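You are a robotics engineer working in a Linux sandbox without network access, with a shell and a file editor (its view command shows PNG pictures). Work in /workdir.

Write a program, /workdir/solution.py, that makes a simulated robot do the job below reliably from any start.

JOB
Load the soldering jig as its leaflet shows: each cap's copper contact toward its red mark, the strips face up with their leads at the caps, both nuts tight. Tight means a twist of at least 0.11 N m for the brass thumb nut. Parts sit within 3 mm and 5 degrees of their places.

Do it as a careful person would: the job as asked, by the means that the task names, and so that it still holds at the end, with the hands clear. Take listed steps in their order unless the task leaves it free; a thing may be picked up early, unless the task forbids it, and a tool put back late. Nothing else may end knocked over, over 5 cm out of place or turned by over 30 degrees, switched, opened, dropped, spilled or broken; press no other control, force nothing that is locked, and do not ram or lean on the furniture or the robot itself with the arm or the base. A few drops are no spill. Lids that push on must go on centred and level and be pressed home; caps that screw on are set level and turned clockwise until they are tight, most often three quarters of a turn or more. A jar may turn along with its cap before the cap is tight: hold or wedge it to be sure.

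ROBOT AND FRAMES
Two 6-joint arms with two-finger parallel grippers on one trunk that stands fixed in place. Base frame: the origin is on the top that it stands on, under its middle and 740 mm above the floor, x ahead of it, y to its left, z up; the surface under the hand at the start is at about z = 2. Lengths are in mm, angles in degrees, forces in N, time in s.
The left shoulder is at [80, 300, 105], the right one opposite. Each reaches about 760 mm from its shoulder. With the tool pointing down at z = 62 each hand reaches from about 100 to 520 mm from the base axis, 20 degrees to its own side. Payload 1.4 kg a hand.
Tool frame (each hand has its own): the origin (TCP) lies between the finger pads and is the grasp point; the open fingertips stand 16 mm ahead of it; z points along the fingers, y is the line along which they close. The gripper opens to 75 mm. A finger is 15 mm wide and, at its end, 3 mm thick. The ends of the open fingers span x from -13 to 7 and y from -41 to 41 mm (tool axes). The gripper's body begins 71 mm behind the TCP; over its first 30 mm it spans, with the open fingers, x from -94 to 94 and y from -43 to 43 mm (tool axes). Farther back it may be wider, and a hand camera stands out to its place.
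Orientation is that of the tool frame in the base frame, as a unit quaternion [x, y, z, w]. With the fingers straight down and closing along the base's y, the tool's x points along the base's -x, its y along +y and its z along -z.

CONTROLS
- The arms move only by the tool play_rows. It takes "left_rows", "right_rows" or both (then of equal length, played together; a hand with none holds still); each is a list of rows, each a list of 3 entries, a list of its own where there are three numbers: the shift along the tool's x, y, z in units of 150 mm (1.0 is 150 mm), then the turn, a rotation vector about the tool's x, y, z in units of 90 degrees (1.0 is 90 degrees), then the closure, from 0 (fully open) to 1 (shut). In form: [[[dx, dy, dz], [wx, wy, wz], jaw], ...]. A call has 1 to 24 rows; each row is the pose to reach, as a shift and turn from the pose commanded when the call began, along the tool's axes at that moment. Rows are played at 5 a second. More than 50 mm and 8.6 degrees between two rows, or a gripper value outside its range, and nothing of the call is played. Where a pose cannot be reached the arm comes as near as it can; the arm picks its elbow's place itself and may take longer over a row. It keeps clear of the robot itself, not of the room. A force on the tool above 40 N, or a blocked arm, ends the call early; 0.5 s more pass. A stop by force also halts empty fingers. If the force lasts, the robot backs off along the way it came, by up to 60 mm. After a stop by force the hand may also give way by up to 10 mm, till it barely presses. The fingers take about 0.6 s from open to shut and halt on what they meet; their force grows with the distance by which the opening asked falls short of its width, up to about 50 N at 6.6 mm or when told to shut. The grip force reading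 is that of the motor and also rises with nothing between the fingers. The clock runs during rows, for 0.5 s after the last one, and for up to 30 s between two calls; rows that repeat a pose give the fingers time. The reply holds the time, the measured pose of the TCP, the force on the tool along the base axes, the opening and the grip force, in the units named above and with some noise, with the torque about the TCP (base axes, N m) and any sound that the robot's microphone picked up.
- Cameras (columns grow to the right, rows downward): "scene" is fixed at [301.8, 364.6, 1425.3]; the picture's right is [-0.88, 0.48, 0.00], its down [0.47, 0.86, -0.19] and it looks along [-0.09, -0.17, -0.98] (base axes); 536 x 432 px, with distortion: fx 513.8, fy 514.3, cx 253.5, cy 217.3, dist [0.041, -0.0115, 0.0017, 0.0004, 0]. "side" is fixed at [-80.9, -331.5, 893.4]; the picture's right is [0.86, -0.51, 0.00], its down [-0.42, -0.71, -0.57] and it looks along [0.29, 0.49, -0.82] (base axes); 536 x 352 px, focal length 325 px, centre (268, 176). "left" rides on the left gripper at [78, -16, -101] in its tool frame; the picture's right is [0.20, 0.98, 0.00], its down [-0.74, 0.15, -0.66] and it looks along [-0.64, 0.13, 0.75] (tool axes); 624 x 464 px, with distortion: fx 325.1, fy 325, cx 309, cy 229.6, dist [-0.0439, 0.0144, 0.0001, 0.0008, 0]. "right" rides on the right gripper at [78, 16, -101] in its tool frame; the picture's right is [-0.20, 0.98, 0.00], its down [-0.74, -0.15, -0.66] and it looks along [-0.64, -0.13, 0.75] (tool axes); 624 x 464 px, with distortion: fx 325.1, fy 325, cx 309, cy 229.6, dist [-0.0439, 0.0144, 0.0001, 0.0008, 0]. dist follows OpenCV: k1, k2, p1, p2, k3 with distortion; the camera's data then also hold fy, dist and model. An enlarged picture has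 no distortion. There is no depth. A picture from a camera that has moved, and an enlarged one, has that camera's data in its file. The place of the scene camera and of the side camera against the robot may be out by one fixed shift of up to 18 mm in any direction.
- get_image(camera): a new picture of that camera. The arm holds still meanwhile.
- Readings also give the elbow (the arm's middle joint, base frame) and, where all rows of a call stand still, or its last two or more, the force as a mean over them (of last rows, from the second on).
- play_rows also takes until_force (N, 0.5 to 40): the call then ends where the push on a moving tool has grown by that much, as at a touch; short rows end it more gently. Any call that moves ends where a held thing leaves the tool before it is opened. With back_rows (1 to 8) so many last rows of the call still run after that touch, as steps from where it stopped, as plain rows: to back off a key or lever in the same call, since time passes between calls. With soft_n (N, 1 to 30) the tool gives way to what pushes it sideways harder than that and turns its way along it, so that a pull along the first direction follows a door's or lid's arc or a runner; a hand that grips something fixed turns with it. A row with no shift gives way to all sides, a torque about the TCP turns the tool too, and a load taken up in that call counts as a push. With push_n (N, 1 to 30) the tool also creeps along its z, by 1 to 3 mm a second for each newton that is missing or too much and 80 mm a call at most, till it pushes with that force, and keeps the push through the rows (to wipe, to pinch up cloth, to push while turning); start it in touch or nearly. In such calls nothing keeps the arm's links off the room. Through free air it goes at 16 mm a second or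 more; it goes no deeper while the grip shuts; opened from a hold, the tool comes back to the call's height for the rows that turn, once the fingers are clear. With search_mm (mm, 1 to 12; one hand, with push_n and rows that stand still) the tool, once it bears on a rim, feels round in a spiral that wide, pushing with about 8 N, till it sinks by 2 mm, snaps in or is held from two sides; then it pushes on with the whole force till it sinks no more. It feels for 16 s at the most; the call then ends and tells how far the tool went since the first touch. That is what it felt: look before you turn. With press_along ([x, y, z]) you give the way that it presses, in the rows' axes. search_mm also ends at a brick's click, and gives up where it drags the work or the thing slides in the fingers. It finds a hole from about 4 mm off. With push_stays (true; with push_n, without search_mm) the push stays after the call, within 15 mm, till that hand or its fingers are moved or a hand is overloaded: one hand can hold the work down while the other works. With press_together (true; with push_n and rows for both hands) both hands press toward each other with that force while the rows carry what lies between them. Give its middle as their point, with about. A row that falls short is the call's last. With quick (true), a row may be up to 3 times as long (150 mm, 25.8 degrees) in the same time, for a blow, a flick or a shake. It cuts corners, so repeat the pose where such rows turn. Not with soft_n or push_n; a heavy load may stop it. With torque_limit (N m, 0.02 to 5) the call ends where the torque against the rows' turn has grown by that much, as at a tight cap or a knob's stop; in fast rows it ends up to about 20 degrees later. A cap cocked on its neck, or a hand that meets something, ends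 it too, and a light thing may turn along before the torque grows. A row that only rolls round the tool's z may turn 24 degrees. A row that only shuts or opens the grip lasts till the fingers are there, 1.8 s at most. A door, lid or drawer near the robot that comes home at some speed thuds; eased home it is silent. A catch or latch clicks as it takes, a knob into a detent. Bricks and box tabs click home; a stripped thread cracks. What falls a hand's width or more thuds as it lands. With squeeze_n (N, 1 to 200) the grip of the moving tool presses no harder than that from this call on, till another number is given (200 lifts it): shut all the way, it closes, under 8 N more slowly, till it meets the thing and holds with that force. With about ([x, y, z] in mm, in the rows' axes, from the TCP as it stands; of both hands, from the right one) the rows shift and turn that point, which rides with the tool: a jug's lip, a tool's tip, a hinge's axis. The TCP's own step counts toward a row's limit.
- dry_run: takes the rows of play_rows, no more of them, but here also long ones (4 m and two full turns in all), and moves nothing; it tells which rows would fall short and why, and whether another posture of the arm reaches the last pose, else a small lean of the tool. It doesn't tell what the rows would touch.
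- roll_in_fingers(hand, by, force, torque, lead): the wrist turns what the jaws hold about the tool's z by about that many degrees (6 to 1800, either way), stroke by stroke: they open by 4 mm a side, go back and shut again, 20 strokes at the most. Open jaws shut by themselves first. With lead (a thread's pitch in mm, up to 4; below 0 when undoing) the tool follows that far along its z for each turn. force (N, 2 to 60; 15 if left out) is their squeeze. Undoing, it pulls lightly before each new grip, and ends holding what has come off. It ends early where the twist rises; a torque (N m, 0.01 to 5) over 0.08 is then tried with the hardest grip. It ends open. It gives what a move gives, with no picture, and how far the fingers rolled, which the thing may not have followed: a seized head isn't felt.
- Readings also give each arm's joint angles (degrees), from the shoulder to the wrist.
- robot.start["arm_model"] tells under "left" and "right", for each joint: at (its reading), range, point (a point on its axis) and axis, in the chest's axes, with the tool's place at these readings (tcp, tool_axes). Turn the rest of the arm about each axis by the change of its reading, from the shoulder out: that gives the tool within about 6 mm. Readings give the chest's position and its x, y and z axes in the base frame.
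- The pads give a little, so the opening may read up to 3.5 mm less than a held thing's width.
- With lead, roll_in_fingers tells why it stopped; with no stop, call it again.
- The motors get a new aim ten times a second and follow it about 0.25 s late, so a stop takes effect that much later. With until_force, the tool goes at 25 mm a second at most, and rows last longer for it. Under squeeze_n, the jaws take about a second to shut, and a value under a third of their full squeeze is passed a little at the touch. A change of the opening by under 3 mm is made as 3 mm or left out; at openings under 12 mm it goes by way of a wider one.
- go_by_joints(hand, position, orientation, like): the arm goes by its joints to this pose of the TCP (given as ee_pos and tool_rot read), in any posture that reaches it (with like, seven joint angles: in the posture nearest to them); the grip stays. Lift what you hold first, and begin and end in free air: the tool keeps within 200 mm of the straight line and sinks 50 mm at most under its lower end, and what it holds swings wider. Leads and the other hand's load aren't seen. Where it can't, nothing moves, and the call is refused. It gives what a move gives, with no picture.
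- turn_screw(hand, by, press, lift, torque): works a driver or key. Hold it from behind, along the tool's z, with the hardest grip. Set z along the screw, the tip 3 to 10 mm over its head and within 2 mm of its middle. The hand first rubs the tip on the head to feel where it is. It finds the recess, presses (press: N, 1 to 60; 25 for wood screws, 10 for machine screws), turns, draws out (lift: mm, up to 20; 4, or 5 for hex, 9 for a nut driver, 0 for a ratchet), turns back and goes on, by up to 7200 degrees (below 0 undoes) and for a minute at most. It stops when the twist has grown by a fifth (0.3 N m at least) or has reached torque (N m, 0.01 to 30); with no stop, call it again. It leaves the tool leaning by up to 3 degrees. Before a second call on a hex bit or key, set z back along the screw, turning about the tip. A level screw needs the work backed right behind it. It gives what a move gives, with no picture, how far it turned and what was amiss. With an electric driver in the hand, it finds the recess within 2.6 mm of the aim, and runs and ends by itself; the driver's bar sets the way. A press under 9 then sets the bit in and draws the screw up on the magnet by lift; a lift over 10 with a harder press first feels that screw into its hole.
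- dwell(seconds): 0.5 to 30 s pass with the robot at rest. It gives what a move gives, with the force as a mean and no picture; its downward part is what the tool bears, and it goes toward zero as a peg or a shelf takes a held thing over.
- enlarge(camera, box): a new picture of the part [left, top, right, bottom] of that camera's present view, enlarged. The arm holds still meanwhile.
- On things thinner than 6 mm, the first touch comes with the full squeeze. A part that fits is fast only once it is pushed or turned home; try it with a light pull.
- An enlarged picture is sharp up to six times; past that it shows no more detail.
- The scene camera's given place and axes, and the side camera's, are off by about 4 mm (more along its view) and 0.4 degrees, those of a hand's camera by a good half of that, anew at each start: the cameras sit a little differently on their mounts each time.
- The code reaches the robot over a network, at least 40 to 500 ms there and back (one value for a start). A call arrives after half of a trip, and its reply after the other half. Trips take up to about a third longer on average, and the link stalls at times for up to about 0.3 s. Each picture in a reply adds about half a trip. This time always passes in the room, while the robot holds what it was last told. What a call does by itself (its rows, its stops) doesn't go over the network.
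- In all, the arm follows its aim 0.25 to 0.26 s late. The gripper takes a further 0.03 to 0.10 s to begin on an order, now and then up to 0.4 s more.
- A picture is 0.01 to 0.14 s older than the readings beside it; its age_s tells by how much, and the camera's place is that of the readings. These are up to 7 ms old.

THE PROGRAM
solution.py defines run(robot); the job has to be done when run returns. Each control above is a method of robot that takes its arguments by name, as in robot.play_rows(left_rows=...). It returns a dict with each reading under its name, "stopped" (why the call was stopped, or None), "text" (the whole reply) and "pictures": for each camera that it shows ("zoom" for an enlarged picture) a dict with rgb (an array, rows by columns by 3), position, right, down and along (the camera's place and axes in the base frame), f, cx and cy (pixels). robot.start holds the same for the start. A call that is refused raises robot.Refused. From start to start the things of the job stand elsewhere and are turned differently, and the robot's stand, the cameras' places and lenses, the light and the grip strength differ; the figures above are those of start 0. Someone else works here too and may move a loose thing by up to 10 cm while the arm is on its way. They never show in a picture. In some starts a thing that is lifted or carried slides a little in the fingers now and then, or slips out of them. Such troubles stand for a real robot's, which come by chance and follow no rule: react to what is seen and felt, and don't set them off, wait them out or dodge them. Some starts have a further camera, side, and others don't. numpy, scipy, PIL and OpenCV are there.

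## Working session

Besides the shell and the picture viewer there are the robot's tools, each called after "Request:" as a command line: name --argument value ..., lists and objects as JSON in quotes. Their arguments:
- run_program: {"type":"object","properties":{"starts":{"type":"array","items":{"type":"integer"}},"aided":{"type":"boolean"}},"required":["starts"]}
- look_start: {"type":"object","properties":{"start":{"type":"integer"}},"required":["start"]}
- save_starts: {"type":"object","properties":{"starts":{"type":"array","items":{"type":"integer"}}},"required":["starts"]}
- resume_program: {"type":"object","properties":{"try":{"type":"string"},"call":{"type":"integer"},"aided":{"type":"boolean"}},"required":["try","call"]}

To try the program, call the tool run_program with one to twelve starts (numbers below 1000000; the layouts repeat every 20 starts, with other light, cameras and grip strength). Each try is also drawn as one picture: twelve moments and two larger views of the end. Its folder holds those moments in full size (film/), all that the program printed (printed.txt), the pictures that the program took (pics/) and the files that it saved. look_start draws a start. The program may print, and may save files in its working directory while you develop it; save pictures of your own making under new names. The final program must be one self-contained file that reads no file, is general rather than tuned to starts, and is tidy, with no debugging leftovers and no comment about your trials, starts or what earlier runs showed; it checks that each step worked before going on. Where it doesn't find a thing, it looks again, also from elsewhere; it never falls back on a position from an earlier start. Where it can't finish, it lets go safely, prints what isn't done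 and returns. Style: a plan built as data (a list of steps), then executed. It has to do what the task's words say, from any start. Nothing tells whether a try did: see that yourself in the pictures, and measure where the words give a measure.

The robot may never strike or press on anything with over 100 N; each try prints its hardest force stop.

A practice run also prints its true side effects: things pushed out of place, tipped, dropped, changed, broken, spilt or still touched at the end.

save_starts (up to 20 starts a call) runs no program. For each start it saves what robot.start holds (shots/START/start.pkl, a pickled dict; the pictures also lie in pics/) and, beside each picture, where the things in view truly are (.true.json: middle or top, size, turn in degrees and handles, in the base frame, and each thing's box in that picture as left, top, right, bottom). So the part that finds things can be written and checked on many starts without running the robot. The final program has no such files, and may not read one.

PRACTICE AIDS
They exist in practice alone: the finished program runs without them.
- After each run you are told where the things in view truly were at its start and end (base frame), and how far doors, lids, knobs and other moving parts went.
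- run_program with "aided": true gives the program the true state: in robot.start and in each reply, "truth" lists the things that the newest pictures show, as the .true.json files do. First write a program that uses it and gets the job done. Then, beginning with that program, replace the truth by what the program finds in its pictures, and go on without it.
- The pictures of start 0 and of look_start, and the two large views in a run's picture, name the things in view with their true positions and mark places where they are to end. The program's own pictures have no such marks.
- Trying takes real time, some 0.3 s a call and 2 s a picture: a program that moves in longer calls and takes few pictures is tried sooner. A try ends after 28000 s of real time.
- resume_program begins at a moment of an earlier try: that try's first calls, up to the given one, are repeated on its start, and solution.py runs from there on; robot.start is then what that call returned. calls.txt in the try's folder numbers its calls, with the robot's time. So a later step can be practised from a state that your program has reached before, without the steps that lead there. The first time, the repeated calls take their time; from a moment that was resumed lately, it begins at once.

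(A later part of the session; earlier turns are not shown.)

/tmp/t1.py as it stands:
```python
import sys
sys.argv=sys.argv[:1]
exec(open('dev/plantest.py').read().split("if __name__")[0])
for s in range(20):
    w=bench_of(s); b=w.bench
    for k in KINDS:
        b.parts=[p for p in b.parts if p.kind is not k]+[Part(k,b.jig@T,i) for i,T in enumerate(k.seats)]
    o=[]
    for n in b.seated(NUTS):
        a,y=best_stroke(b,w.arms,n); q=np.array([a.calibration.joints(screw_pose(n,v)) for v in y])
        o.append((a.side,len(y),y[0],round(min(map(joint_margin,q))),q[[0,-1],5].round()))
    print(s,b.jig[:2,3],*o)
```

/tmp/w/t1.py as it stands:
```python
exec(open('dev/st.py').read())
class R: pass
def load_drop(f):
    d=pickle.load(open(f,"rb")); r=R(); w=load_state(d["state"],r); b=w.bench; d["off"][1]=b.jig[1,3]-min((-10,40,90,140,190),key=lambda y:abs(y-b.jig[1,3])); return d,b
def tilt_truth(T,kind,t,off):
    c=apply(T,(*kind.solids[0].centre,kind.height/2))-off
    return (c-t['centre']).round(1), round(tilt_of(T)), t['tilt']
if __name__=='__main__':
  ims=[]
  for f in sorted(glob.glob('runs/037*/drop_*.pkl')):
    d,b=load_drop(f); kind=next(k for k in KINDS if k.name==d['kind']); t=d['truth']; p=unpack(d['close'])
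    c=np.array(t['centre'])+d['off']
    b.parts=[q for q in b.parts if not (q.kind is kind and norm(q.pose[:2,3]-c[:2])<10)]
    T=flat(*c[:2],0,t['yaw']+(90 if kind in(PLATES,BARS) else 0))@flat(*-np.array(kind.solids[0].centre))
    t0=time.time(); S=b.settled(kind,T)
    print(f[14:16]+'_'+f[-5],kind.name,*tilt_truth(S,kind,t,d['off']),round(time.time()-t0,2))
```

```bash
cd /workdir && cat src/7_skills.py
```

```text
# ------------------------------------------------------------------------------ skills

HAND_SPREAD = np.repeat((3, .6), 3)         # of a calibrated hand about its expected pose
HELD_SPREAD = (4, .4, 2, 1, 4, 1)           # of a part in the fingers, in the hand's axes
SWAY = np.array([.5, 1, 1, 0, -1, -1, -.5, 0])
NUDGES = ((0, 0), (0, 0), (.9, 0), (-.9, 0), (0, .9), (0, -.9))     # for each try at a seat
ASIDE, BEHIND = (105, 200), (140, 330)      # behind the bench an arm hides nothing from above
SNUG, TIGHT = .1, .2                        # N m on a nut; the job asks for 0.11


class Worker:
    """The two arms at the bench. One works at a time while the other is parked."""

    def __init__(self, robot):
        self.robot, self.bench = robot, Bench(robot)
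        self.arms = [Arm(robot, side) for side in SIDES]
        self.parked = set()

    # ---- getting about

    def swing_out(self, arm, *places):
        """Draw the arm in and swing it out to its own side, through places (azimuth, radius)."""
        arm.set_out()
        drawn_in = hand_at_rest(arm.side, np.clip(arm.joints[0], -45, 45), 200, 130)
        route = [] if abs(arm.joints[0]) > 90 else [arm.calibration.joints(drawn_in)]
        if route and self.bench.leaflet is not None:
            route = route_to(arm, drawn_in, self.bench.room(), round(arm.width))
        rests = [hand_at_rest(arm.side, azimuth * SIDES[arm.side], radius, 130) for azimuth, radius in places]
        arm.follow(route + [arm.calibration.joints(T) for T in rests], rest=1)

    def park(self, arm):
        if arm not in self.parked:
            self.swing_out(arm, ASIDE, BEHIND)
            arm.forget_aim()
            self.parked.add(arm)

    def park_all(self):
        for arm in self.arms:
            self.park(arm)

    def travel(self, arm, hand, move=None, **options):
        """Park the other arm and go to a pose."""
        self.park(next(other for other in self.arms if other is not arm))
        self.go(arm, hand, move, **options)

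    def go(self, arm, hand, move=None, **options):
        """Go to a pose by a clear route; with a move, its part is in the fingers."""
        if arm in self.parked:
            self.parked.remove(arm)
            self.swing_out(arm, ASIDE)
        arm.set_out()
        room, load = self.bench.room(move and move.part), move and (move.part.kind, move.hold)
        arm.follow(route_to(arm, hand, room, round(arm.width), load, **options))

    def withdraw(self):
        """Let go, lift and park whichever hand is at work."""
        for arm in self.arms:
            if arm not in self.parked:
                arm.set_opening(min(arm.width + 10, FULL_OPENING))
                arm.lift(30)
                self.park(arm)

    # ---- looking about

    def safe_views(self, arm, xs, ys, marks):
        """Hand poses high over the mat, with their joints and the marks that each one shows."""
        room, picture = self.bench.room(), arm.look()
        for x, y, yaw, pitch in itertools.product(xs, ys, range(-150, 181, 30), (-15, 15)):
            hand = self.bench.jig @ hand_pose((x, y, 115), yaw, pitch)
            joints, picture.pose = arm.calibration.joints(hand), hand @ arm.mount
            if joint_margin(joints) > 5 and room.gap(arm_cloud(arm, joints, FULL_OPENING)) > 30:
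                yield hand, joints, picture.shows(marks) & (norm(marks - picture.eye, axis=1) < 380)

    def sight_jig(self, arm, picture, calibrated=True):
        """Correct the hand's pose, and with it the picture's, by where the jig shows."""
        hand, jig, (solids, others) = arm.hand, self.bench.jig, self.bench.landmarks()
        find = functools.partial(locate, [picture], solids, others=others, pivot=hand)
        fit = find(jig, HAND_SPREAD, reaches=NEAR) if calibrated else Fit(jig)
        if not fit.good(.58, 140):
            if calibrated:
                fit = find(jig, 2 * HAND_SPREAD, search=12, reaches=FAR)
            else:
                widely = dict(spread=6 * HAND_SPREAD, search=30, turns=(-6, -2, 2, 6), reaches=FAR)
                fit = max((find(jig @ flat(y=y), **widely) for y in range(-45, 46, 15)), key=Fit.score)
                fit = best_lane([picture], solids, fit, 6 * HAND_SPREAD, others, hand)
            if not fit.good(.65, 300):
                note("    jig NOT seen", (jig @ inv(fit.pose) @ hand - hand)[:3, 3], turn_of(jig @ inv(fit.pose)), fit.share, fit.matched)  #DBG
                return
        note("    jig seen", (jig @ inv(fit.pose) @ hand - hand)[:3, 3], turn_of(jig @ inv(fit.pose)), fit.share, fit.matched)  #DBG
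        arm.calibration.learn(arm.joints, jig @ inv(fit.pose) @ hand)
        picture.pose = arm.hand @ arm.mount

    def calibrate(self, arm):
        """Sight the jig in postures that differ as much as they can."""
        marks = apply(self.bench.jig, [(x, y, 20) for x in (-20, 45, 175) for y in range(-130, 131, 26)])
        views = [(hand, joints * (2, 1, 1, 1, 1, .6)) for hand, joints, shown
                 in self.safe_views(arm, (-60, 20, 100), range(-260, 261, 65), marks) if shown.mean() > .45]
        note("    views", len(views))  #DBG
        sightings, used = arm.calibration.sightings, []
        while views and len(used) < 12 and len(sightings) < 5:
            middle = np.mean([posture for _, posture in views], 0)
            novelty = [min((norm(posture - other) for other in used), default=-norm(posture - middle))
                       for _, posture in views]
            hand, posture = views.pop(int(np.argmax(novelty)))
            used.append(posture)
            with contextlib.suppress(NoWay):
                self.travel(arm, hand, heights=(115, 140))
                self.sight_jig(arm, arm.look(), calibrated=False)
        if len(sightings) < 4:
            raise Trouble(f"the {arm.side} camera could not make out the jig")

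    def take_stock(self, kinds=()):
        """Check the seats of these kinds, and look afresh for all parts that are not in theirs."""
        self.park_all()
        self.bench.inspect(kinds)
        self.bench.survey([kind for kind in KINDS if self.bench.free_seats(kind)])

    def search(self, kind):
        """Look for missing parts with the hands' cameras, first where the scene camera is blind."""
        bench = self.bench
        marks = apply(bench.jig, grid(*(range(*ends, 30) for ends in bench.AREA), [10]))
        eye = bench.overview.eye
        blind = first_hits([(LEAFLET, bench.leaflet)], eye, marks - eye)[1] < 1
        worth = np.where(blind | ~bench.overview.shows(marks), 5., 1)
        views = [(arm, hand, shown) for arm in self.arms for hand, _, shown
                 in self.safe_views(arm, range(-60, 341, 80), range(-450, 451, 100), marks)]
        for _ in range(12):
            arm, hand, shown = max(views, key=lambda view: worth @ view[2])
            worth[shown] /= 20
            with contextlib.suppress(NoWay):
                arm.set_opening(FULL_OPENING)
                self.travel(arm, hand, heights=(115, 140))
                picture = arm.look()
                bench.spot(kind, [picture], functools.partial(arm.look_closer, picture))
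            if bench.loose(kind) or not bench.missing(kind):
                return
        raise Trouble(f"a {kind.name} was not found")

    # ---- taking

    def views(self, arm, picture, part):
        """The pictures from the hand that measure a part best."""
        if part.kind.family in (PLATES, BARS):
            return [picture]
        middle = apply(arm.hand, (15, 0, 0)) if part.kind is STRIPS else part.pose[:3, 3]
        close = arm.look_closer(picture, middle + [(x, y, 0) for x in span(42) for y in span(42)])
        return [picture, close] if part.kind is STRIPS else [close]

    def look_at(self, arm, part, roughly):
        """Measure a lying part with the hand's camera.

        The bar's ends, and a nut on its rim, are made out only by the scene camera.
        """
        if part.kind is NUTS_ON_RIM:
            return
        kind, picture, others = part.kind, arm.look(), self.bench.bodies(part)
        pictures = [picture] if roughly else self.views(arm, picture, part)
        search, turns = (20, (-6, 0, 6)) if roughly else (4, (0,))
        for spread in (LEVEL_SPREAD, LEANING_SPREAD) if kind.lies_level(part.pose) else (LEANING_SPREAD,):
            fit = measure(pictures, part, spread, others, search, turns)
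            if kind.family is PLATES and roughly:
                fit = best_lane(pictures, kind.solids, fit, spread, others)
            if fit.good():
                break
        change = inv(part.pose) @ fit.pose
        note("    looked", kind.name, change[:3, 3], turn_of(change), fit.share, fit.matched)  #DBG
        if kind is BARS:
            fit.pose = fit.pose @ flat(y=-change[1, 3])
        if not fit.good() or (abs(change[0, 3]) > 6 if kind is BARS else norm(change[:2, 3]) > 25):
            raise Trouble(f"the {kind.name} is not where it was")
        if kind.alike == ANY_YAW:
            fit.pose = fit.pose @ flat(yaw=-yaw_of(change))
        part.pose = levelled(fit.pose) if spread is LEVEL_SPREAD else fit.pose

    def fetch(self, move):
        """Take a part and lift it."""
        arm, grip, part, kind = move.arm, move.grip, move.part, move.part.kind
        part.pose, room = move.origin, self.bench.room(part)

        def over(height):
            return arm.within_reach(raised(part.pose @ grip.hand, kind.height - grip.hand[2, 3] + height))

        near = arm.calibration.joints(over(12))
        arm.set_opening(max([grip.opening] + [opening for opening in (40, 55, FULL_OPENING)
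                                              if room.gap(arm_cloud(arm, near, opening)) > 5]))
        self.travel(arm, over(25))
        self.look_at(arm, part, roughly=True)
        change = inv(move.origin) @ part.pose
        if norm(change[:2, 3]) > 6 or abs(yaw_of(change)) > 10:
            if strain(arm, part.pose @ grip.hand, grip.opening, room) == np.inf:
                raise Trouble(f"the {kind.name} lies otherwise than it did")
            self.travel(arm, over(25))
        arm.line(over(12))
        self.look_at(arm, part, roughly=False)
        grasp = part.pose @ grip.hand
        arm.set_opening(grip.opening)
        arm.settle(over(6), 1.5)
        arm.line(grasp, step=4)
        note("    at grasp", (inv(grasp) @ arm.hand)[:3, 3], turn_of(inv(grasp) @ arm.hand), arm.force)  #DBG
        short = (arm.hand - grasp)[2, 3]
        if short > 2 and arm.force[2] < 4:
            arm.line(raised(grasp, 1 - short))
        if (arm.hand - grasp)[2, 3] > 3:
            raise Trouble(f"the fingers met something beside the {kind.name}")
        arm.set_opening(0, kind.squeeze)
        note("    gripped", arm.width, arm.reply[f"{arm.side}_finger_force"], (inv(grasp) @ arm.hand)[:3, 3], turn_of(inv(grasp) @ arm.hand))  #DBG
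        move.check_grip()
        move.hold = inv(arm.hand) @ part.pose
        move.hold[1, 3] = inv(grip.hand)[1, 3]
        engaged = any(kind.overlap(part.pose, self.bench.jig @ T) for T in kind.seats)
        part.seat = None
        arm.lift(15 + kind.entry * engaged, 5)
        move.check_grip()

    # ---- placing

    def look_held(self, move):
        """Measure the hand against the jig, and the part in the hand."""
        arm, part, others = move.arm, move.part, self.bench.bodies(move.part)
        move.check_grip()
        picture = arm.look()
        part.pose = arm.hand @ move.hold
        self.sight_jig(arm, picture)
        hand = arm.hand
        part.pose = hand @ move.hold
        pictures = self.views(arm, picture, part)
        if part.kind is BARS:
            above = self.bench.scene(apply(part.pose, BARS.corners(15)))
            holes = locate([above], BAR_HOLES, part.pose, (3, 8, .3, .1, .1, .5), others, 14)
            note("    holes", (inv(part.pose) @ holes.pose)[:3, 3], holes.matched, holes.share)  #DBG
            if holes.matched >= 8:
                part.pose = part.pose @ flat(y=(inv(part.pose) @ holes.pose)[1, 3])
            above.cover(arm_cloud(arm, arm.joints, round(arm.width)))
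            pictures.append(above)
        fit = measure(pictures, part, HELD_SPREAD, others, 0 if part.kind is BARS else 4, pivot=hand)
        note("    held", (inv(hand) @ fit.pose @ inv(move.hold))[:3, 3], turn_of(inv(hand) @ fit.pose @ inv(move.hold)), fit.share, fit.matched)  #DBG
        if not fit.good(.35):
            raise Trouble(f"the {part.kind.name} is not in the fingers as it was taken")
        part.pose, move.hold = fit.pose, inv(hand) @ fit.pose

    def line_up(self, move, place):
        """Bring the held part to a pose in free air, by sight."""
        move.arm.line(move.hand_at(raised(place, 1.5)))
        self.look_held(move)
        move.arm.settle(move.hand_at(place), 1.2, move.part.kind.reach / 2)

    def feel_rim(self, move, place):
        """Touch the part down at a known height, which settles how far it is from the camera."""
        arm, kind = move.arm, move.part.kind
        self.line_up(move, raised(place, 3))
        hand = arm.touch_down(13)
        if hand is None:
            raise Trouble("the jig was not felt where it was seen")
        seen, eye = hand @ move.hold, (hand @ arm.mount)[:3, 3]
        nearest = np.clip(apply(inv(seen), eye)[0], *span(np.ptp(footprint(kind.solids)) / 2))
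        ray = apply(seen, (nearest, 0, 0)) - eye
        felt = pose(ray * (place - seen)[2, 3] / ray[2]) @ seen
        note("    rim", (seen - place)[:3, 3], turn_of(inv(place) @ seen), arm.force)  #DBG
        move.hold = inv(hand) @ (levelled(felt) if kind is STRIPS else felt)

    def enter_recess(self, move, goal):
        """Set the part in tipped, slide its low edge to the wall and lay it level."""
        arm, kind = move.arm, move.part.kind
        _, lead, angle = best_tip(arm, kind, move.goal, move.grip, self.bench.room(move.part))
        along, tilt = np.cross(UP, lead), functools.partial(tipped, kind, goal, lead)
        self.feel_rim(move, pose(kind.entry * UP - 3.5 * lead) @ goal)
        arm.settle(move.hand_at(tilt(angle, 1.8, 4)), 1.2, kind.reach / 2)
        steps = [(tilt(angle, 1.8, above), 0 * UP) for above in (2.7, 1.3, 0)]
        if kind is STRIPS:
            # Toward the caps first: the other way, a lead could drop behind a cap and drag it round.
            steps += [(tilt(angle, 1.8), -push * goal[:3, 0] - 2 * UP) for push in 3.5 * SWAY]
        steps += [(tilt(angle), push * lead - 1.5 * UP) for push in (0, 1, 2, 3, 3)]
        steps += [(tilt(angle * t), 3 * lead - 2 * UP) for t in np.linspace(1, 0, 7)]
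        steps += [(goal, push * way - 2.5 * UP) for way in (along, lead) for push in 2 * SWAY]
        arm.press([(move.hand_at(T), force) for T, force in steps + [(goal, -4 * UP)]], rest=3)
        off = inv(goal) @ arm.unloaded_hand @ move.hold
        note("    entered", lead, angle, off[:3, 3], turn_of(off), arm.force, dev_truth(kind, goal))  #DBG
        return off[2, 3] < .1

    def enter_pins(self, move, goal):
        """Lower the part over its pins or studs, swaying it if it lands on top of them."""
        arm, kind = move.arm, move.part.kind
        self.line_up(move, raised(goal, kind.entry + 3))
        hand = arm.touch_down(10, 1.5)
        if hand is not None:
            note("    blocked", (inv(goal) @ hand @ move.hold)[:3, 3], arm.force, dev_truth(kind, goal))  #DBG
            arm.press([(hand, push * way - 2.5 * UP) for way in np.eye(3)[:2] for push in 2 * SWAY])
            if arm.touch_down(5, 1.5) is not None:
                return False
        self.look_held(move)
        off = inv(goal) @ move.part.pose
        note("    engaged", off[:3, 3], turn_of(off), arm.force, dev_truth(kind, goal))  #DBG
        if off[2, 3] > kind.entry - 3.5 or tilt_of(off) > 1.3 + 40 / kind.reach:
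            return False
        arm.line(raised(arm.hand, min(0, 3 - off[2, 3])), step=3)
        hand = arm.touch_down(9)
        note("    landed", None if hand is None else (inv(goal) @ hand @ move.hold)[:3, 3], arm.force, dev_truth(kind, goal))  #DBG
        height = -np.inf if hand is None else (hand @ move.hold - goal)[2, 3]
        if kind is NUTS and height < -5:
            move.part.kind = UPTURNED_NUTS
            raise Trouble("the nut finds no thread, so it is upside down")
        return height < 3

    def seat(self, move):
        arm, kind = move.arm, move.part.kind
        self.travel(arm, move.hand_at(raised(move.goal, kind.entry + 14)), move)
        enter = self.enter_recess if kind.tip else self.enter_pins
        for nudge in NUDGES:
            if enter(move, flat(*nudge) @ move.goal):
                move.part.seat = move.seat
                return self.let_go(move, move.goal)
            arm.lift((move.goal - arm.hand @ move.hold)[2, 3] + kind.entry + 6, 3)
        raise Trouble(f"the {kind.name} did not go into its place")

    def hand_over(self, move):
        """Hold an upturned part out sideways for the other hand, which takes it from the far side."""
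        giver, part = move.arm, move.part
        _, meeting, onward = best_handover(self.bench, self.arms, giver, part.kind, move.grip)
        receiver, catch = onward.arm, onward.grip
        self.travel(giver, move.hand_at(meeting), move)
        giver.settle(move.hand_at(meeting), 2)
        move.check_grip()
        part.pose, grasp = meeting, onward.origin @ catch.hand
        receiver.set_opening(catch.opening)
        self.go(receiver, grasp @ flat(z=-60))
        receiver.settle(grasp @ flat(z=-25), 2)
        receiver.line(grasp, step=4)
        dev_look(self, "before catch", part.kind, meeting)  #DBG
        receiver.set_opening(0, part.kind.squeeze)
        note("    caught", receiver.width, (inv(grasp) @ receiver.hand)[:3, 3], receiver.force, giver.force)  #DBG
        leaver, grip = (giver, move.grip) if catch.holds(receiver) else (receiver, catch)
        leaver.set_opening(grip.opening)
        leaver.line(leaver.hand @ flat(z=-60))
        if leaver is receiver:
            raise Trouble(f"the {receiver.side} hand missed the {part.kind.name}")
        part.kind, part.pose = part.kind.becomes, onward.origin
        move.arm, move.grip, move.hold = receiver, catch, inv(catch.hand)
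        move.origin = move.goal = onward.goal

    def set_down(self, move, place):
        self.travel(move.arm, move.hand_at(raised(place, 16)), move)
        move.check_grip()
        move.arm.settle(move.hand_at(raised(place, 7)), 2)
        move.arm.touch_down(14, 1.5, 2 if tilt_of(place) > 45 else 5)     # a push would roll it back
        self.let_go(move, place)

    def let_go(self, move, place):
        move.part.pose, move.hold = place, None
        move.arm.set_opening(move.grip.opening)
        move.arm.lift(move.part.kind.height - move.grip.hand[2, 3] + 12)

    def back_out(self, move):
        """After a mishap: put back what is still held, and take the hand away."""
        if move.hold is not None and move.arm.width > 2:
            try:
                move.arm.lift(15 + move.part.kind.entry)
                self.set_down(move, move.origin)
            except Trouble:
                if move.hold is not None and move.arm.width > 2:
                    move.arm.touch_down(90, 3)
        if move.hold is not None:
            self.bench.parts.remove(move.part)
        self.withdraw()

    # ---- turning

    def reach_into_jig(self, arm, hand, opening):
        """Put open fingers around a part that is in its seat."""
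        arm.set_opening(opening)
        self.travel(arm, raised(hand, 22))
        self.sight_jig(arm, arm.look())
        arm.settle(raised(hand, 12), 1.5)
        arm.line(hand, step=4)

    def turn_back(self, cap, yaw):
        """Turn a cap in its pocket from this yaw to its proper one."""
        seen = cap.pose @ flat(yaw=yaw)
        arm, grip = best_turn(self.bench, self.arms, cap, seen)
        self.reach_into_jig(arm, seen @ grip.hand, grip.opening)
        arm.set_opening(0, 12)
        if not grip.holds(arm):
            raise Trouble("the fingers missed the cap")
        arm.line(cap.pose @ grip.hand)
        arm.set_opening(grip.opening)
        arm.lift(22)

    def stroke(self, arm, nut, yaws, squeeze, twist):
        """Turn the nut through the yaws and go back open.

        Gives the angle at which the nut withstood the twist, or infinity if it never did.
        """
        def route(yaws):
            return [arm.calibration.joints(screw_pose(nut, yaw)) for yaw in yaws]

        arm.set_opening(0, squeeze)
        if not NUTS.grips[0].holds(arm):
            raise Trouble("the fingers missed the nut")
        start, withstood = yaw_of(arm.hand), False
        before = arm.torque[2]  #DBG
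        try:
            arm.follow(route(yaws[1:]), rest=1, torque_limit=twist)
        except Stopped:
            withstood = "torque" in (arm.reply["stopped"] or "")
            if not withstood:
                raise
        turned = (start - yaw_of(arm.hand) + 90) % 360 - 90
        note("    stroke", twist, turned, withstood, (arm.hand - screw_pose(nut, 0))[:3, 3], arm.width, arm.force, before, arm.torque[2], nut.pose[2, 3], dev_truth(NUTS, nut.pose))  #DBG
        nut.pose[2, 3] = max(BAR_TOP, nut.pose[2, 3] - THREAD_LEAD * turned / 360)
        arm.set_opening(SCREW_OPENING)
        arm.restore_aim()
        arm.follow(route(np.linspace(yaws[0] - turned, yaws[0], int(abs(turned) / 7) + 2)))
        return turned if withstood else np.inf
```

```bash
cd /workdir && cat src/8_run.py; cat dev/messy.py; cat dev/mkstate.py; cat build.py
```

```text
# ------------------------------------------------------------------------------- steps

TRIES = 40      # carries at the most in one step


def get_ready(worker):
    """Find the jig, the leaflet and the parts, and calibrate both arms."""
    for arm in worker.arms:
        worker.swing_out(arm, ASIDE)
        arm.find_fingertips()
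        worker.park(arm)
    worker.bench.find_jig()
    worker.bench.find_leaflet()
    worker.take_stock()
    for arm in worker.arms[::-1]:
        worker.calibrate(arm)


def carry(worker, move):
    """Make a move; whether it went as planned."""
    kind = move.part.kind
    note("move", kind.name, move.seat, move.arm.side, move.cost, apply(inv(worker.bench.jig), move.origin[:3, 3]), tilt_of(move.origin), "to", apply(inv(worker.bench.jig), move.goal[:3, 3]), move.grip.width, move.grip.hand[2, :2])  #DBG
    try:
        worker.fetch(move)
        if move.seat is not None:
            worker.seat(move)
        elif tilt_of(move.goal) < 45:
            worker.set_down(move, move.goal)
        elif kind.catches:
            worker.hand_over(move)
            worker.set_down(move, move.goal)
        else:
            worker.set_down(move, move.goal)
            move.part.kind, move.part.pose = kind.becomes, move.goal @ inv(kind.roll)
        return True
    except (Trouble, worker.robot.Refused) as trouble:
        print(f"Trying again: {trouble}")
        note("TROUBLE", kind.name, trouble, level=0)  #DBG
        worker.back_out(move)
        return False


def load(worker, *kinds):
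    """Fill every seat of these kinds, each of which lies on those before it."""
    bench, failures, planned, stuck = worker.bench, [], False, 0
    for _ in range(TRIES):
        if not planned:
            worker.take_stock(kinds)
        kind = next((kind for kind in kinds if bench.free_seats(kind)), None)
        if kind is None:
            return
        covering = bench.on_jig(kinds[kinds.index(kind) + 1:])[-1:]
        if not covering and not bench.loose(kind):
            worker.search(kind)
        odd = covering or [part for part in bench.loose(kind) if part.kind.becomes]
        move = best_move(bench, worker.arms, odd[0].kind if odd else kind, failures, covering)
        stuck = 0 if move else stuck + 1
        if stuck > 3:
            raise Trouble(f"no {kind.name} can be brought to its place")
        done = move and carry(worker, move)
        if move and not done:
            failures.append(move)
        planned = done and not odd and bench.loose(kind)
        checkpoint(worker, kind.name)  #DBG
    raise Trouble("too many tries failed")


def straighten_caps(worker):
    """Turn back any cap that the leads of its strip have dragged round."""
    for cap in worker.bench.seated(CAPS):
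        for tries_left in (3, 2, 1, 0):
            worker.park_all()
            yaw = yaw_of(inv(cap.pose) @ worker.bench.sight_seated(cap).pose)
            if abs(yaw) < CAP_PLAY:
                break
            if not tries_left:
                raise Trouble("a cap stays turned")
            note("TROUBLE cap turned", yaw, level=0)  #DBG
            try:
                worker.turn_back(cap, yaw)
            except (Trouble, worker.robot.Refused) as trouble:
                print(f"Trying again: {trouble}")
                worker.withdraw()


def run_near(worker, arm, nut, yaws):
    """Turn the nut to just above the bar, which would tip if one end were pressed alone."""
    for _ in range(int(3500 / np.ptp(yaws))):
        remaining = (nut.pose[2, 3] - BAR_TOP - .4) * 360 / THREAD_LEAD
        if remaining < 15:
            return
        worker.stroke(arm, nut, yaws[yaws[0] - yaws < remaining], 20, SNUG)
    raise Trouble("a nut does not turn freely")


def run_down(worker, arm, nut, yaws):
    """Turn the nut until it bears on the bar."""
    for _ in range(int(3500 / np.ptp(yaws))):
        if worker.stroke(arm, nut, yaws, 20, SNUG) < np.inf and nut.pose[2, 3] < BAR_TOP + 1.5:
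            return
    raise Trouble("a nut does not come down on the bar")


def tighten(worker, arm, nut, yaws):
    """Turn slowly with the hardest grip, until a new stroke meets the full twist at once."""
    for attempt in range(16):
        if worker.stroke(arm, nut, yaws[0] - .8 * np.arange(22), 200, TIGHT) < 4:
            return
        if attempt % 4 == 3:
            run_down(worker, arm, nut, yaws)
    raise Trouble("a nut does not get tight")


def screw(worker, seat, *stages):
    """Take hold of a nut on its stud and go through the stages, anew if the hand is disturbed."""
    nut = next(part for part in worker.bench.seated(NUTS) if part.seat == seat)
    for tries_left in (2, 1, 0):
        try:
            arm, yaws = best_stroke(worker.bench, worker.arms, nut)
            worker.reach_into_jig(arm, screw_pose(nut, yaws[0]), SCREW_OPENING)
            for stage in stages:
                stage(worker, arm, nut, yaws)
            return arm.lift(22)
        except (Trouble, worker.robot.Refused) as trouble:
            note("TROUBLE nut", trouble, level=0)  #DBG
            if not tries_left:
                raise
            print(f"Trying again: {trouble}")
            worker.withdraw()


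def check_all(worker):
    worker.park_all()
    worker.bench.inspect(KINDS)
    for kind in KINDS:
        if worker.bench.free_seats(kind):
            raise Trouble(f"a {kind.name} is not seen in its place")


PLAN = [
    ("find the parts and calibrate", get_ready),
    ("set the caps in their pockets", load, CAPS),
    ("lay the keeper plate on its pins", load, CAPS, PLATES),
    ("lay the strips in their slots", load, STRIPS),
    ("see that the caps still face their marks", straighten_caps),
    ("lay the pressure bar on its studs", load, STRIPS, BARS),
    ("put the nuts on the studs", load, STRIPS, BARS, NUTS),
    ("run the left nut down close to the bar", screw, 0, run_near),
    ("run the right nut down onto the bar", screw, 1, run_down),
    ("run the left nut down and tighten it", screw, 0, run_down, tighten),
    ("tighten the right nut", screw, 1, tighten),
    ("try the left nut again", screw, 0, tighten),
    ("draw the hands back and check the loaded jig", check_all),
]


def run(robot):
    worker = Worker(robot)
    for done, (name, step, *arguments) in enumerate(PLAN):
        try:
            step(worker, *arguments)
        except (Trouble, robot.Refused) as trouble:
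            print(f"Stopped: {trouble}. Not done:", "; ".join(entry[0] for entry in PLAN[done:]))
            with contextlib.suppress(Trouble, robot.Refused):
                worker.withdraw()
            return
        print("Done:", name)
def resumed(R):
    w = load_state(zlib.decompress(base64.b64decode(STATE[0][1])), R)
    reply = R.dwell(seconds=.5)
    for a in w.arms: a.read(reply); a.forget_aim()
    w.parked = set(); w.bench.parts = []; w.bench.scene(); w.step = 1
    return w
_cover = Picture.cover_unchanged
def cover_unchanged(self, before):
    """The old try's tiles had other boxes: resample them."""
    u, v = np.meshgrid(*map(np.arange, self.size))
    pts = apply(self.pose, np.dstack([(np.dstack([u, v]) - self.middle) / self.focal, np.ones(u.shape)]) * 1400)
    ref = Picture.__new__(Picture); ref.log = self.log.copy()
    for old in DEV['old']:
        old.hidden[:] = 0; shown = old.shows(pts); ref.log[shown] = old.sample(old.log, old.project(pts))[shown]
    _cover(self, ref)
Picture.cover_unchanged = cover_unchanged
_resumed = resumed
def resumed(R):
    w = _resumed(R); DEV['old'] = w.bench.first_tiles; return w
exec(open('/tmp/w/t1.py').read().split("if __name__")[0])
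d=pickle.load(open(sorted(glob.glob(f'/workdir/runs/037_start{sys.argv[1]}/drop_*.pkl'))[0],'rb')); w=load_state(d['state'],R())
w.bench.first_tiles=[unpack(x) for x in d['before']]
if len(sys.argv)>2:
    w.bench.first_tiles=[saved_pic(f'runs/{sys.argv[2]}/pics/{i:03d}_zoom.png') for i in range(int(sys.argv[3]),int(sys.argv[3])+8)]
    for p in w.bench.first_tiles: p.pose=w.bench.camera_error@p.pose
open('/tmp/state_000.pkl','wb').write(dump_state(w))
"""build.py [experiment.py] [state_NNN.pkl] -> dev build;  build.py final -> tidy build"""
import glob,sys,re,base64,zlib
src=''.join(open(f).read() for f in sorted(glob.glob('/workdir/src/[0-9]_*.py')))
if sys.argv[1:]==['final']:
    src=''.join(l for l in src.splitlines(True) if not l.rstrip().endswith('#DBG')).rstrip()+'\n'
else:
    src+='\n'+open('/workdir/dev/hooks.py').read()+'\n'+''.join(open(f).read() for f in sys.argv[1:] if f.endswith('.py'))
    for f in sys.argv[1:]:
        if f.endswith('.pkl'):
            src+='\nSTATE.append((%d, %r))\n'%(int(re.findall(r'\d+',f)[-1]),base64.b64encode(zlib.compress(open(f,'rb').read())))
compile(src,'solution.py','exec'); open('/workdir/solution.py','w').write(src); print(len(src.splitlines()),'lines')
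```

```bash
cd /workdir && cat dev/full.py; cat dev/hooks.py; cat dev/sub.py; cat runs/040_start41/notes.txt | tail -40
```

```text
def run(robot):
    R = Rec(robot, False); DEV['level'] = 2
    try:
        w = resumed(R) or Worker(R)
        for i, (name, step, *arguments) in enumerate(PLAN):
            if i < getattr(w, 'step', int(w.bench.jig is not None)): continue
            w.step = i; note('#', name)
            if 'truth' in robot.start and i: DEV['aided'] = w.bench.jig[:3, 3] - (50 * round((w.bench.jig[0, 3] - 205.5) / 50) + 205.5, min((-10, 40, 90, 140, 190), key=lambda y: abs(y - w.bench.jig[1, 3])), 0)
            step(w, *arguments)
            w.step = i + 1; checkpoint(w, name)
        note('ALL DONE', level=0)
    except Exception: note(traceback.format_exc(), level=0)
    finally: R.save()
np.set_printoptions(precision=2, suppress=True, linewidth=170)
import pickle, time, os
DEV = dict(level=1, n=0, fits=True, robot=None, t0=time.time(), out='.')
def note(*a, level=1):
    if level <= DEV['level']:
        r = DEV['robot']
        a = [('[%d %4.0f]' % (r.n, time.time() - DEV['t0']) if r else ''), *[round(float(x), 2) if isinstance(x, float) else x for x in a]]
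        if r:
            with open('notes.txt', 'a') as f: print(*a, file=f)
        if not r or level == 0: print(*a, flush=True)
def overlay(picture, edges_of, fit, s=1.5):
    gain = min(2., 110 / picture.rgb.mean())
    im = cv2.resize(np.clip(picture.rgb * gain, 0, 255).astype(np.uint8), None, fx=s, fy=s, interpolation=cv2.INTER_CUBIC)
    e = edges_of(picture, fit.pose)
    if len(e.uv):
        o, f = match_edges(picture, e, 2)
        for uv, ok in zip(e.uv, f & (abs(o) < 1.2)):
            cv2.circle(im, tuple(((uv + .5) * s - .5).round().astype(int)), 1, (0, 255, 0) if ok else (255, 0, 255), -1)
    return im
def name_of(solids): return 'JIG' if solids[0] is JIG[0] else next((k for k, v in globals().items() if v is solids and k.isupper()), 'X')
def dev_fit(pictures, edges_of, fit, solids, args):
    DEV['last'] = (pictures, edges_of, fit)
    if DEV['fits']:
        DEV['n'] += 1
        ps = [dict({k: v for k, v in p.__dict__.items() if k not in ('rgb', 'log', 'hidden')}, rgb=cv2.imencode('.jpg', p.rgb, [1, 97])[1], hidden=cv2.imencode('.png', p.hidden)[1]) for p in pictures]
        args = dict(args, others=[(name_of(o), T) for o, T in args['others']], extra=[s.__dict__ for s in solids[len(JIG):]] if solids[0] is JIG[0] else [])
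        pickle.dump((ps, args, fit.pose, fit.share), open('fit_%03d_%03d_%s.pkl' % (DEV['robot'].n, DEV['n'], name_of(solids)), 'wb'))
class Rec:
    """Counts calls and keeps the replies."""
    def __init__(s, robot, keep=True):
        s.r, s.start, s.Refused, s.n, s.keep = robot, robot.start, robot.Refused, 0, keep
        s.log = [('start', {}, robot.start)]; DEV['robot'] = s
    def __getattr__(s, name):
        def f(**k):
            r = getattr(s.r, name)(**k); s.n += 1
            s.log.append((name, k, r if s.keep else {a: b for a, b in r.items() if a != 'pictures'}))
            return r
        return f
    def save(s): pickle.dump(s.log, open('log.pkl', 'wb')); pickle.dump(TRACE, open('trace.pkl', 'wb'))
import io, base64, zlib, traceback
def _named():
    d = {}
    for i, k in enumerate((*KINDS, NUTS_ON_RIM, UPTURNED_NUTS, UPTURNED_CAPS, UPTURNED_PLATES)):
        d['kind', i] = k
        for j, g in enumerate((*k.grips, *k.catches)): d['grip', i, j] = g
    for c in (Worker, Bench, Arm, Calibration, Part, Picture, Move): d['class', c.__name__] = c
    return d
def dump_state(w):
    ids = {id(v): k for k, v in _named().items()}; ids[id(w.robot)] = ('robot',)
    class P(pickle.Pickler):
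        def persistent_id(s, o): return ids.get(id(o))
    keep = [a.reply for a in w.arms]; ov = w.bench.overview
    for a in w.arms: a.reply = {k: v for k, v in a.reply.items() if k != 'pictures'}
    w.bench.overview = None
    small = None if ov is None else {k: v for k, v in ov.__dict__.items() if k not in ('rgb', 'log', 'hidden')}
    ft = w.bench.first_tiles; w.bench.first_tiles = ft and [pack(p) for p in ft]
    f = io.BytesIO(); P(f).dump((w, small)); w.bench.overview = ov; w.bench.first_tiles = ft
    for a, r in zip(w.arms, keep): a.reply = r
    return f.getvalue()
def load_state(data, robot):
    named = _named(); named['robot',] = robot
    class U(pickle.Unpickler):
        def persistent_load(s, k): return named[k]
    w, small = U(io.BytesIO(data)).load()
    ft = getattr(w.bench, 'first_tiles', None); w.bench.first_tiles = ft and [unpack(d) for d in ft]
    for a in w.arms:
        if not hasattr(a, 'target'): a.target = a.joints; a.bias = np.zeros(6)
        a.idle = 0.
    if small: w.bench.overview = Picture.__new__(Picture); w.bench.overview.__dict__.update(small, hidden=np.zeros(small["size"][::-1], np.uint8))
    return w
def checkpoint(w, tag=''):
    n = w.robot.n
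    open('state_%03d.pkl' % n, 'wb').write(dump_state(w)); note('== checkpoint', n, tag)
STATE = []
def resumed(R):
    if not STATE: return None
    ws = [(n, load_state(zlib.decompress(base64.b64decode(b)), R)) for n, b in STATE]
    now = R.dwell(seconds=.5)['time']
    n, w = min(ws, key=lambda nw: abs(max(a.reply['time'] for a in nw[1].arms) - now + 2)); R.n = n + 1
    return w
def truth(word, near=None):
    """Things of the newest reply that has a truth."""
    for l in DEV['robot'].log[::-1]:
        if 'truth' in l[2]:
            t = l[2]['truth']; t = t['things'] if isinstance(t, dict) else t
            t = [x for x in t if word in x['name']]
            if near is not None: t = sorted(t, key=lambda x: norm(np.array(x['centre'][:2]) - near[:2]))[:1]
            return [(x['centre'], x['yaw'], x['tilt'], x['foot_top_z']) for x in t]

TRACE = []
def dev_trace(a, options):
    TRACE.append(dict(n=DEV['robot'].n, side=a.side, aim=joints_for(a.side, a.aim), q=a.joints, bias=a.bias.copy(), trail=a.trail.copy(), opt=options,
                      F=np.array(a.reply[a.side + '_contact_force']), M=np.array(a.reply[a.side + '_wrist_torque'])))
def extras(r): return {k: v for k, v in r.items() if v is not None and not k.startswith(('left_', 'right_', 'chest')) and k not in ('text', 'pictures', 'truth', 'time')}

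def dev_truth(kind, T):
    if 'aided' not in DEV: return ''
    return truth(kind.family.name.split()[-1], T[:3, 3] - DEV['aided'])
def dev_look(w, tag, kind, T):
    w.bench.scene(apply(T, kind.corners(90)))
    note('    ', tag, T[:3, 3] - DEV.get('aided', 0), dev_truth(kind, T))

def pack(p): return dict({k: v for k, v in p.__dict__.items() if k not in ('rgb', 'log', 'hidden')}, rgb=cv2.imencode('.jpg', p.rgb, [1, 92])[1], hidden=cv2.imencode('.png', p.hidden)[1])
def unpack(d):
    p = Picture.__new__(Picture); p.__dict__.update(d); p.rgb = cv2.imdecode(d['rgb'], 1); p.hidden = cv2.imdecode(d['hidden'], 0)
    p.log = np.log(cv2.GaussianBlur(p.rgb.astype(np.float32), (0, 0), .6) + 12); return p
def sub(f,*pairs):
    s=open('/workdir/src/'+f).read()
    for a,b in zip(pairs[::2],pairs[1::2]):
        assert a in s,a
        s=s.replace(a,b)
    open('/workdir/src/'+f,'w').write(s)

def cut(f,a,b,new):
    s=open('/workdir/src/'+f).read(); i=s.index(a); j=s.index(b,i) if b else len(s)
    open('/workdir/src/'+f,'w').write(s[:i]+new+s[j:])
[1192 2208] == checkpoint 1192 keeper plate
[1193 2210]   inspected cap 3 [-0.09 -0.28 -0.02] 0.78 0.84
[1194 2210]   inspected cap 2 [ 0.19  0.03 -0.01] 0.32 0.83
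[1195 2211]   inspected cap 1 [ 0.01  0.33 -0.01] -0.14 0.77
[1196 2212]   inspected cap 4 [ 0.23  0.35 -0.01] 0.45 0.75
[1197 2212]   inspected cap 0 [-0.32  0.02 -0.01] 0.06 0.88
[1206 2219]   spotted keeper plate 0.05 26 [-179.68   62.32    2.  ] -179.23 0.0 [([155.0, 24.0, 4.0], -92.0, 158, [-17.0, 24.0])]
[1206 2221]   spotted upturned keeper plate 0.06 32 [-163.79   58.1     1.99] -3.16 0.0 [([155.0, 24.0, 4.0], -92.0, 158, [-17.0, 24.0])]
[1207 2224]   spotted keeper plate 0.28 103 [335.8  461.4    2.06] 90.27 0.0 [([155.0, 24.0, 4.0], -92.0, 158, [-17.0, 24.0])]
[1207 2225]   spotted upturned keeper plate 0.3 106 [330.66 453.61   2.02] -89.73 0.0 [([155.0, 24.0, 4.0], -92.0, 158, [-17.0, 24.0])]
[1208 2228]   spotted keeper plate 0.26 84 [ 284.21 -460.54    2.04] -89.68 0.0 [([155.0, 24.0, 4.0], -92.0, 158, [-17.0, 24.0])]
[1208 2230]   spotted upturned keeper plate 0.45 148 [ 265.13 -417.39    3.97] 92.09 46.96 [([155.0, 24.0, 4.0], -92.0, 158, [-17.0, 24.0])]
[1209 2232]   spotted pressure bar 0.7 133 [ 119.01 -176.1     1.82] 90.79 0.0 [([374.0, -186.0, 9.0], 0.0, 0, [2.0, 16.0])]
[1210 2234]   spotted strip 0.94 202 [  68.03 -315.78   23.83] 0.31 0.0 [([309.0, -326.0, 27.0], 180.0, 0, [24.0, 30.0])]
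[1211 2234]   spotted strip 0.92 199 [  68.   -253.83   23.82] 0.31 0.0 [([309.0, -264.0, 27.0], 180.0, 0, [24.0, 30.0])]
[1212 2235]   spotted strip 0.97 205 [  67.98 -377.67   23.83] 0.32 0.0 [([309.0, -388.0, 27.0], 180.0, 0, [24.0, 30.0])]
[1213 2235]   spotted strip 0.96 206 [  67.96 -346.74   23.84] 0.31 0.0 [([309.0, -357.0, 27.0], 180.0, 0, [24.0, 30.0])]
[1214 2236]   spotted strip 0.93 201 [  67.98 -284.79   23.85] 0.31 0.0 [([309.0, -295.0, 27.0], 180.0, 0, [24.0, 30.0])]
[1215 2237]   spotted nut 0.79 44 [ 280.04 -269.28    1.95] 3.89 0.0 [([535.0, -280.0, 9.0], -147.0, 0, [2.0, 15.0])]
[1215 2237]       collar 0.03 0.04
[1216 2238]   spotted nut 0.74 42 [ 195.94 -248.92    1.98] 1.29 0.0 [([451.0, -259.0, 9.0], -111.0, 0, [2.0, 15.0])]
[1216 2238]       collar 0.04 0.06
[1217 2243]   spotted keeper plate 0.1 50 [-146.42   61.42    1.99] -1.79 0.0 [([155.0, 24.0, 4.0], -92.0, 158, [-17.0, 24.0])]
[1217 2245]   spotted upturned keeper plate 0.06 28 [-157.29   58.41    2.  ] 179.73 0.0 [([155.0, 24.0, 4.0], -92.0, 158, [-17.0, 24.0])]
[1218 2249]   spotted keeper plate 0.06 31 [-170.85 -320.48    1.95] 175.35 0.0 [([155.0, 24.0, 4.0], -92.0, 158, [-17.0, 24.0])]
[1218 2251]   spotted upturned keeper plate 0.07 35 [-163.34 -313.42    1.99] -6.03 0.0 [([155.0, 24.0, 4.0], -92.0, 158, [-17.0, 24.0])]
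[1219 2255]   spotted keeper plate 0.9 487 [-110.03   35.01    8.43] 178.14 22.76 [([155.0, 24.0, 4.0], -92.0, 158, [-17.0, 24.0])]
[1219 2255]       plain 0.12
[1219 2255]   spotted upturned keeper plate 0.99 511 [-102.31   34.74  -10.04] -1.86 22.77 [([155.0, 24.0, 4.0], -92.0, 158, [-17.0, 24.0])]
[1219 2255]       plain 0.12
[1219 2256] TROUBLE upturned keeper plate no upturned keeper plate can be brought to its place
[1219 2256] == checkpoint 1219 keeper plate
[1219 2256] Traceback (most recent call last):
  File "solution.py", line 2293, in run
    step(w, *arguments)
    ~~~~^^^^^^^^^^^^^^^
  File "solution.py", line 2074, in load
    raise Trouble("too many tries failed")
<run_path>.Trouble: too many tries failed
```

```bash
cd /workdir && OPENBLAS_NUM_THREADS=1 python3 dev/mkstate.py 41 036_start41 282 && python3 build.py dev/full.py dev/messy.py /tmp/state_000.pkl
```

```text
2322 lines
```

Request:
resume_program --try "036_start41" --call 278 --aided true

```text
start 41: the program ran to its end; ended at 2731 s after 1166 calls; force stops 0; side effects: none; picture: runs/041_start41/film.png
truly, at the start (base frame, mm): blue switch cap middle [248.0, 337.0, 8.0], turned -152.0 degrees; short led strip middle [309.0, -264.0, 27.0], turned 180.0 degrees; blue switch cap middle [262.0, 408.0, 8.0], turned 165.0 degrees; short led strip middle [309.0, -295.0, 27.0], turned 180.0 degrees; blue switch cap middle [325.0, 324.0, 8.0], turned 164.0 degrees; short led strip middle [309.0, -326.0, 27.0], turned 180.0 degrees; blue switch cap middle [394.0, 413.0, 8.0], turned 33.0 degrees; short led strip middle [309.0, -357.0, 27.0], turned 180.0 degrees; blue switch cap middle [429.0, 287.0, 8.0], turned -92.0 degrees; short led strip middle [309.0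, -388.0, 27.0], turned 180.0 degrees; keeper plate middle [365.0, 205.0, 13.0], turned 0.0 degrees; pressure bar middle [374.0, -186.0, 9.0], turned 0.0 degrees; brass thumb nut middle [451.0, -259.0, 9.0], turned -111.0 degrees; brass thumb nut middle [535.0, -280.0, 9.0], turned -147.0 degrees; scrap tray middle [315.0, -570.0, 16.0], turned -87.0 degrees; carton of jig spares middle [580.0, 580.0, 50.0], turned -87.0 degrees
truly, at the end (base frame, mm): blue switch cap middle [255.0, -62.0, 20.0], turned 180.0 degrees; short led strip middle [347.0, 42.0, 28.0], turned -180.0 degrees; blue switch cap middle [255.0, -10.0, 20.0], turned 180.0 degrees; short led strip middle [347.0, -114.0, 28.0], turned 180.0 degrees; blue switch cap middle [255.0, -114.0, 20.0], turned 180.0 degrees; short led strip middle [346.0, 94.0, 28.0], turned -180.0 degrees; blue switch cap middle [255.0, 94.0, 20.0], turned 180.0 degrees; short led strip middle [347.0, -62.0, 28.0], turned -180.0 degrees; blue switch cap middle [255.0, 42.0, 20.0], turned -179.0 degrees; short led strip middle [346.0, -10.0, 28.0], turned -180.0 degrees; keeper plate middle [248.0, -11.0, 28.0], turned -90.0 degrees; pressure bar middle [310.0, -10.0, 34.0], turned 90.0 degrees; brass thumb nut middle [309.0, 125.0, 47.0], turned 150.0 degrees; brass thumb nut middle [309.0, -145.0, 47.0], turned -18.0 degrees
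Trying again: the fingers do not hold the upturned keeper plate
[181  314] TROUBLE upturned keeper plate the fingers do not hold the upturned keeper plate
Trying again: the fingers do not hold the upturned keeper plate
[224  395] TROUBLE upturned keeper plate the fingers do not hold the upturned keeper plate
Trying again: the fingers do not hold the upturned keeper plate
[266  470] TROUBLE upturned keeper plate the fingers do not hold the upturned keeper plate
Trying again: the fingers do not hold the upturned keeper plate
[305  523] TROUBLE upturned keeper plate the fingers do not hold the upturned keeper plate
Trying again: the fingers do not hold the upturned keeper plate
[344  582] TROUBLE upturned keeper plate the fingers do not hold the upturned keeper plate
Trying again: the fingers do not hold the upturned keeper plate
[385  635] TROUBLE upturned keeper plate the fingers do not hold the upturned keeper plate
[1166 1984] ALL DONE
```

```bash
cd /workdir && grep -n -v -E "settle|route|inspected|spotted (strip|nut|pressure)|collar|learnt|down " runs/041_start41/notes.txt | sed -n '1,175p' | cut -c1-230 | awk 'NR>55' | grep -v "spotted" | head -120
```

```text
121:[141  233]       plain 0.12
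123:[141  234]       plain 0.12
124:[141  234] == checkpoint 141 set the caps in their pockets
125:[141  234] # lay the keeper plate on its pins
152:[168  288]       plain 0.11
154:[168  288]       plain 0.11
155:[168  290] move upturned keeper plate None right 3.0 [-102.31   34.74  -10.05] 22.77 to [  3.61  13.88 250.  ] 21 [0.5 0. ]
157:[174  306]     looked upturned keeper plate [-1.53 -0.98 -0.04] [-0.04 -0.04 -0.03] 0.98 514
158:[176  307]     looked upturned keeper plate [-0.02 -0.4   0.01] [0.08 0.23 0.01] 0.98 505
161:[180  312]     at grasp [ 1.13 -0.25 -2.41] [-0.08  0.3   0.09] [ 0.27 -0.77  5.18]
162:[181  314]     gripped 16.2 43.1 [ 3.57  0.26 -2.4 ] [-0.18  1.11  0.12]
163:[181  314] TROUBLE upturned keeper plate the fingers do not hold the upturned keeper plate
165:[185  321] == checkpoint 185 keeper plate
192:[212  371]       plain 0.11
194:[212  372]       plain 0.11
195:[212  373] move upturned keeper plate None right 3.0 [-100.3    35.11  -10.02] 22.78 to [  3.61  13.88 250.  ] 21 [0.5 0. ]
197:[218  388]     looked upturned keeper plate [-0.58 -1.84 -0.55] [-0.23  0.1  -0.14] 0.99 463
198:[220  390]     looked upturned keeper plate [ 0.01 -0.34  0.05] [-0.04 -0.07  0.  ] 0.98 456
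200:[223  393]     at grasp [ 3.26 -0.11 -1.74] [-0.27  0.96 -0.09] [ 0.4  -0.3   7.15]
201:[224  395]     gripped 16.5 41.5 [ 4.73 -0.2  -1.5 ] [-0.26  1.66 -0.06]
202:[224  395] TROUBLE upturned keeper plate the fingers do not hold the upturned keeper plate
204:[228  402] == checkpoint 228 keeper plate
229:[254  446]       plain 0.11
231:[254  447]       plain 0.11
232:[254  448] move upturned keeper plate None left 3.08 [-97.75  35.09 -10.02] 22.84 to [  3.61  13.88 250.  ] 21 [0.5 0. ]
234:[260  463]     looked upturned keeper plate [ 0.52  0.56 -0.18] [-0.13 -0.68  0.31] 0.93 488
235:[262  465]     looked upturned keeper plate [ 0.5   0.38 -0.22] [ 0.09 -0.07  0.02] 0.95 496
237:[265  468]     at grasp [ 2.57  0.85 -2.27] [-0.08  0.67 -0.04] [-0.02  0.67  7.05]
238:[266  470]     gripped 16.5 38.7 [ 5.21  0.19 -2.14] [ 0.41  1.57 -0.15]
239:[266  470] TROUBLE upturned keeper plate the fingers do not hold the upturned keeper plate
241:[270  477] == checkpoint 270 keeper plate
250:[285  494]       plain 0.12
252:[285  495]       plain 0.12
263:[293  508] move upturned keeper plate None left 3.08 [-94.94  34.98 -10.  ] 22.86 to [  3.61  13.88 250.  ] 21 [0.5 0. ]
265:[299  515]     looked upturned keeper plate [-0.22  0.58  0.43] [-0.19 -0.69  0.23] 0.98 457
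266:[301  517]     looked upturned keeper plate [ 0.1  -0.13 -0.05] [ 0.01 -0.18 -0.1 ] 0.96 440
268:[304  520]     at grasp [ 2.35  0.36 -1.62] [-0.13  0.59 -0.09] [0.35 0.58 6.6 ]
269:[305  523]     gripped 16.5 35.9 [ 4.68 -0.41 -1.72] [0.11 1.39 0.02]
270:[305  523] TROUBLE upturned keeper plate the fingers do not hold the upturned keeper plate
272:[309  530] == checkpoint 309 keeper plate
281:[324  546]       plain 0.12
283:[324  547]       plain 0.12
294:[332  560] move upturned keeper plate None right 7.58 [-92.29  33.94  -9.79] 22.84 to [  3.61  13.88 250.  ] 21 [-0.5  0. ]
296:[338  575]     looked upturned keeper plate [-1.44 -0.83 -0.44] [-0.06  1.35 -0.05] 0.92 491
297:[340  577]     looked upturned keeper plate [ 0.21 -0.4  -0.05] [0.03 0.04 0.03] 0.92 497
299:[343  580]     at grasp [0.28 0.58 0.7 ] [ 0.02 -0.07  0.14] [-0.21 -0.59  1.32]
300:[344  582]     gripped 17.0 36.1 [-1.95  0.77 -0.88] [ 0.12 -0.41  0.03]
301:[344  582] TROUBLE upturned keeper plate the fingers do not hold the upturned keeper plate
303:[349  590] == checkpoint 349 keeper plate
312:[364  606]       plain 0.11
314:[364  607]       plain 0.11
325:[372  618] move upturned keeper plate None right 7.58 [-92.28  33.71  -9.93] 22.83 to [  3.61  13.88 250.  ] 21 [-0.5  0. ]
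327:[378  627]     looked upturned keeper plate [-1.97 -0.76  0.05] [-0.1   1.22  0.24] 0.93 525
328:[380  629]     looked upturned keeper plate [ 0.92 -0.65 -0.45] [-0.07  0.08 -0.14] 0.91 523
330:[383  632]     at grasp [0.84 0.19 0.52] [0.16 0.01 0.25] [-0.25 -0.32  1.23]
331:[384  634]     gripped 17.5 38.2 [-1.13  0.41 -0.42] [-0.19 -0.44  0.18]
332:[385  635] TROUBLE upturned keeper plate the fingers do not hold the upturned keeper plate
341:[397  653] == checkpoint 397 keeper plate
348:[411  663]       plain 0.11
350:[411  663]       plain 0.11
361:[419  674] move upturned keeper plate None left 7.58 [-90.14  35.12  -9.9 ] 22.79 to [  3.61  13.88 250.  ] 21 [-0.5  0. ]
363:[425  683]     looked upturned keeper plate [-1.71 -1.38 -0.89] [-0.56  0.01  0.58] 0.77 412
364:[427  684]     looked upturned keeper plate [0.77 0.69 0.14] [ 0.13 -0.05  0.06] 0.7 380
366:[430  687]     at grasp [-0.33  1.41  0.88] [0.03 0.14 0.24] [0.43 0.63 1.2 ]
367:[431  689]     gripped 20.0 41.6 [-0.59  1.43  1.8 ] [0.26 0.14 0.22]
375:[446  723]      before catch [259.04   3.89 250.  ] [([253.0, 16.0, 252.0], -156.0, 90, [103.0, 400.0])]
376:[447  725]     caught 11.5 [ 1.28 -0.37  0.53] [-0.03 -0.85  1.24] [ 1.5 -1.2 -2.1]
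385:[460  752] == checkpoint 460 keeper plate
393:[476  766]       plain 1.15
```

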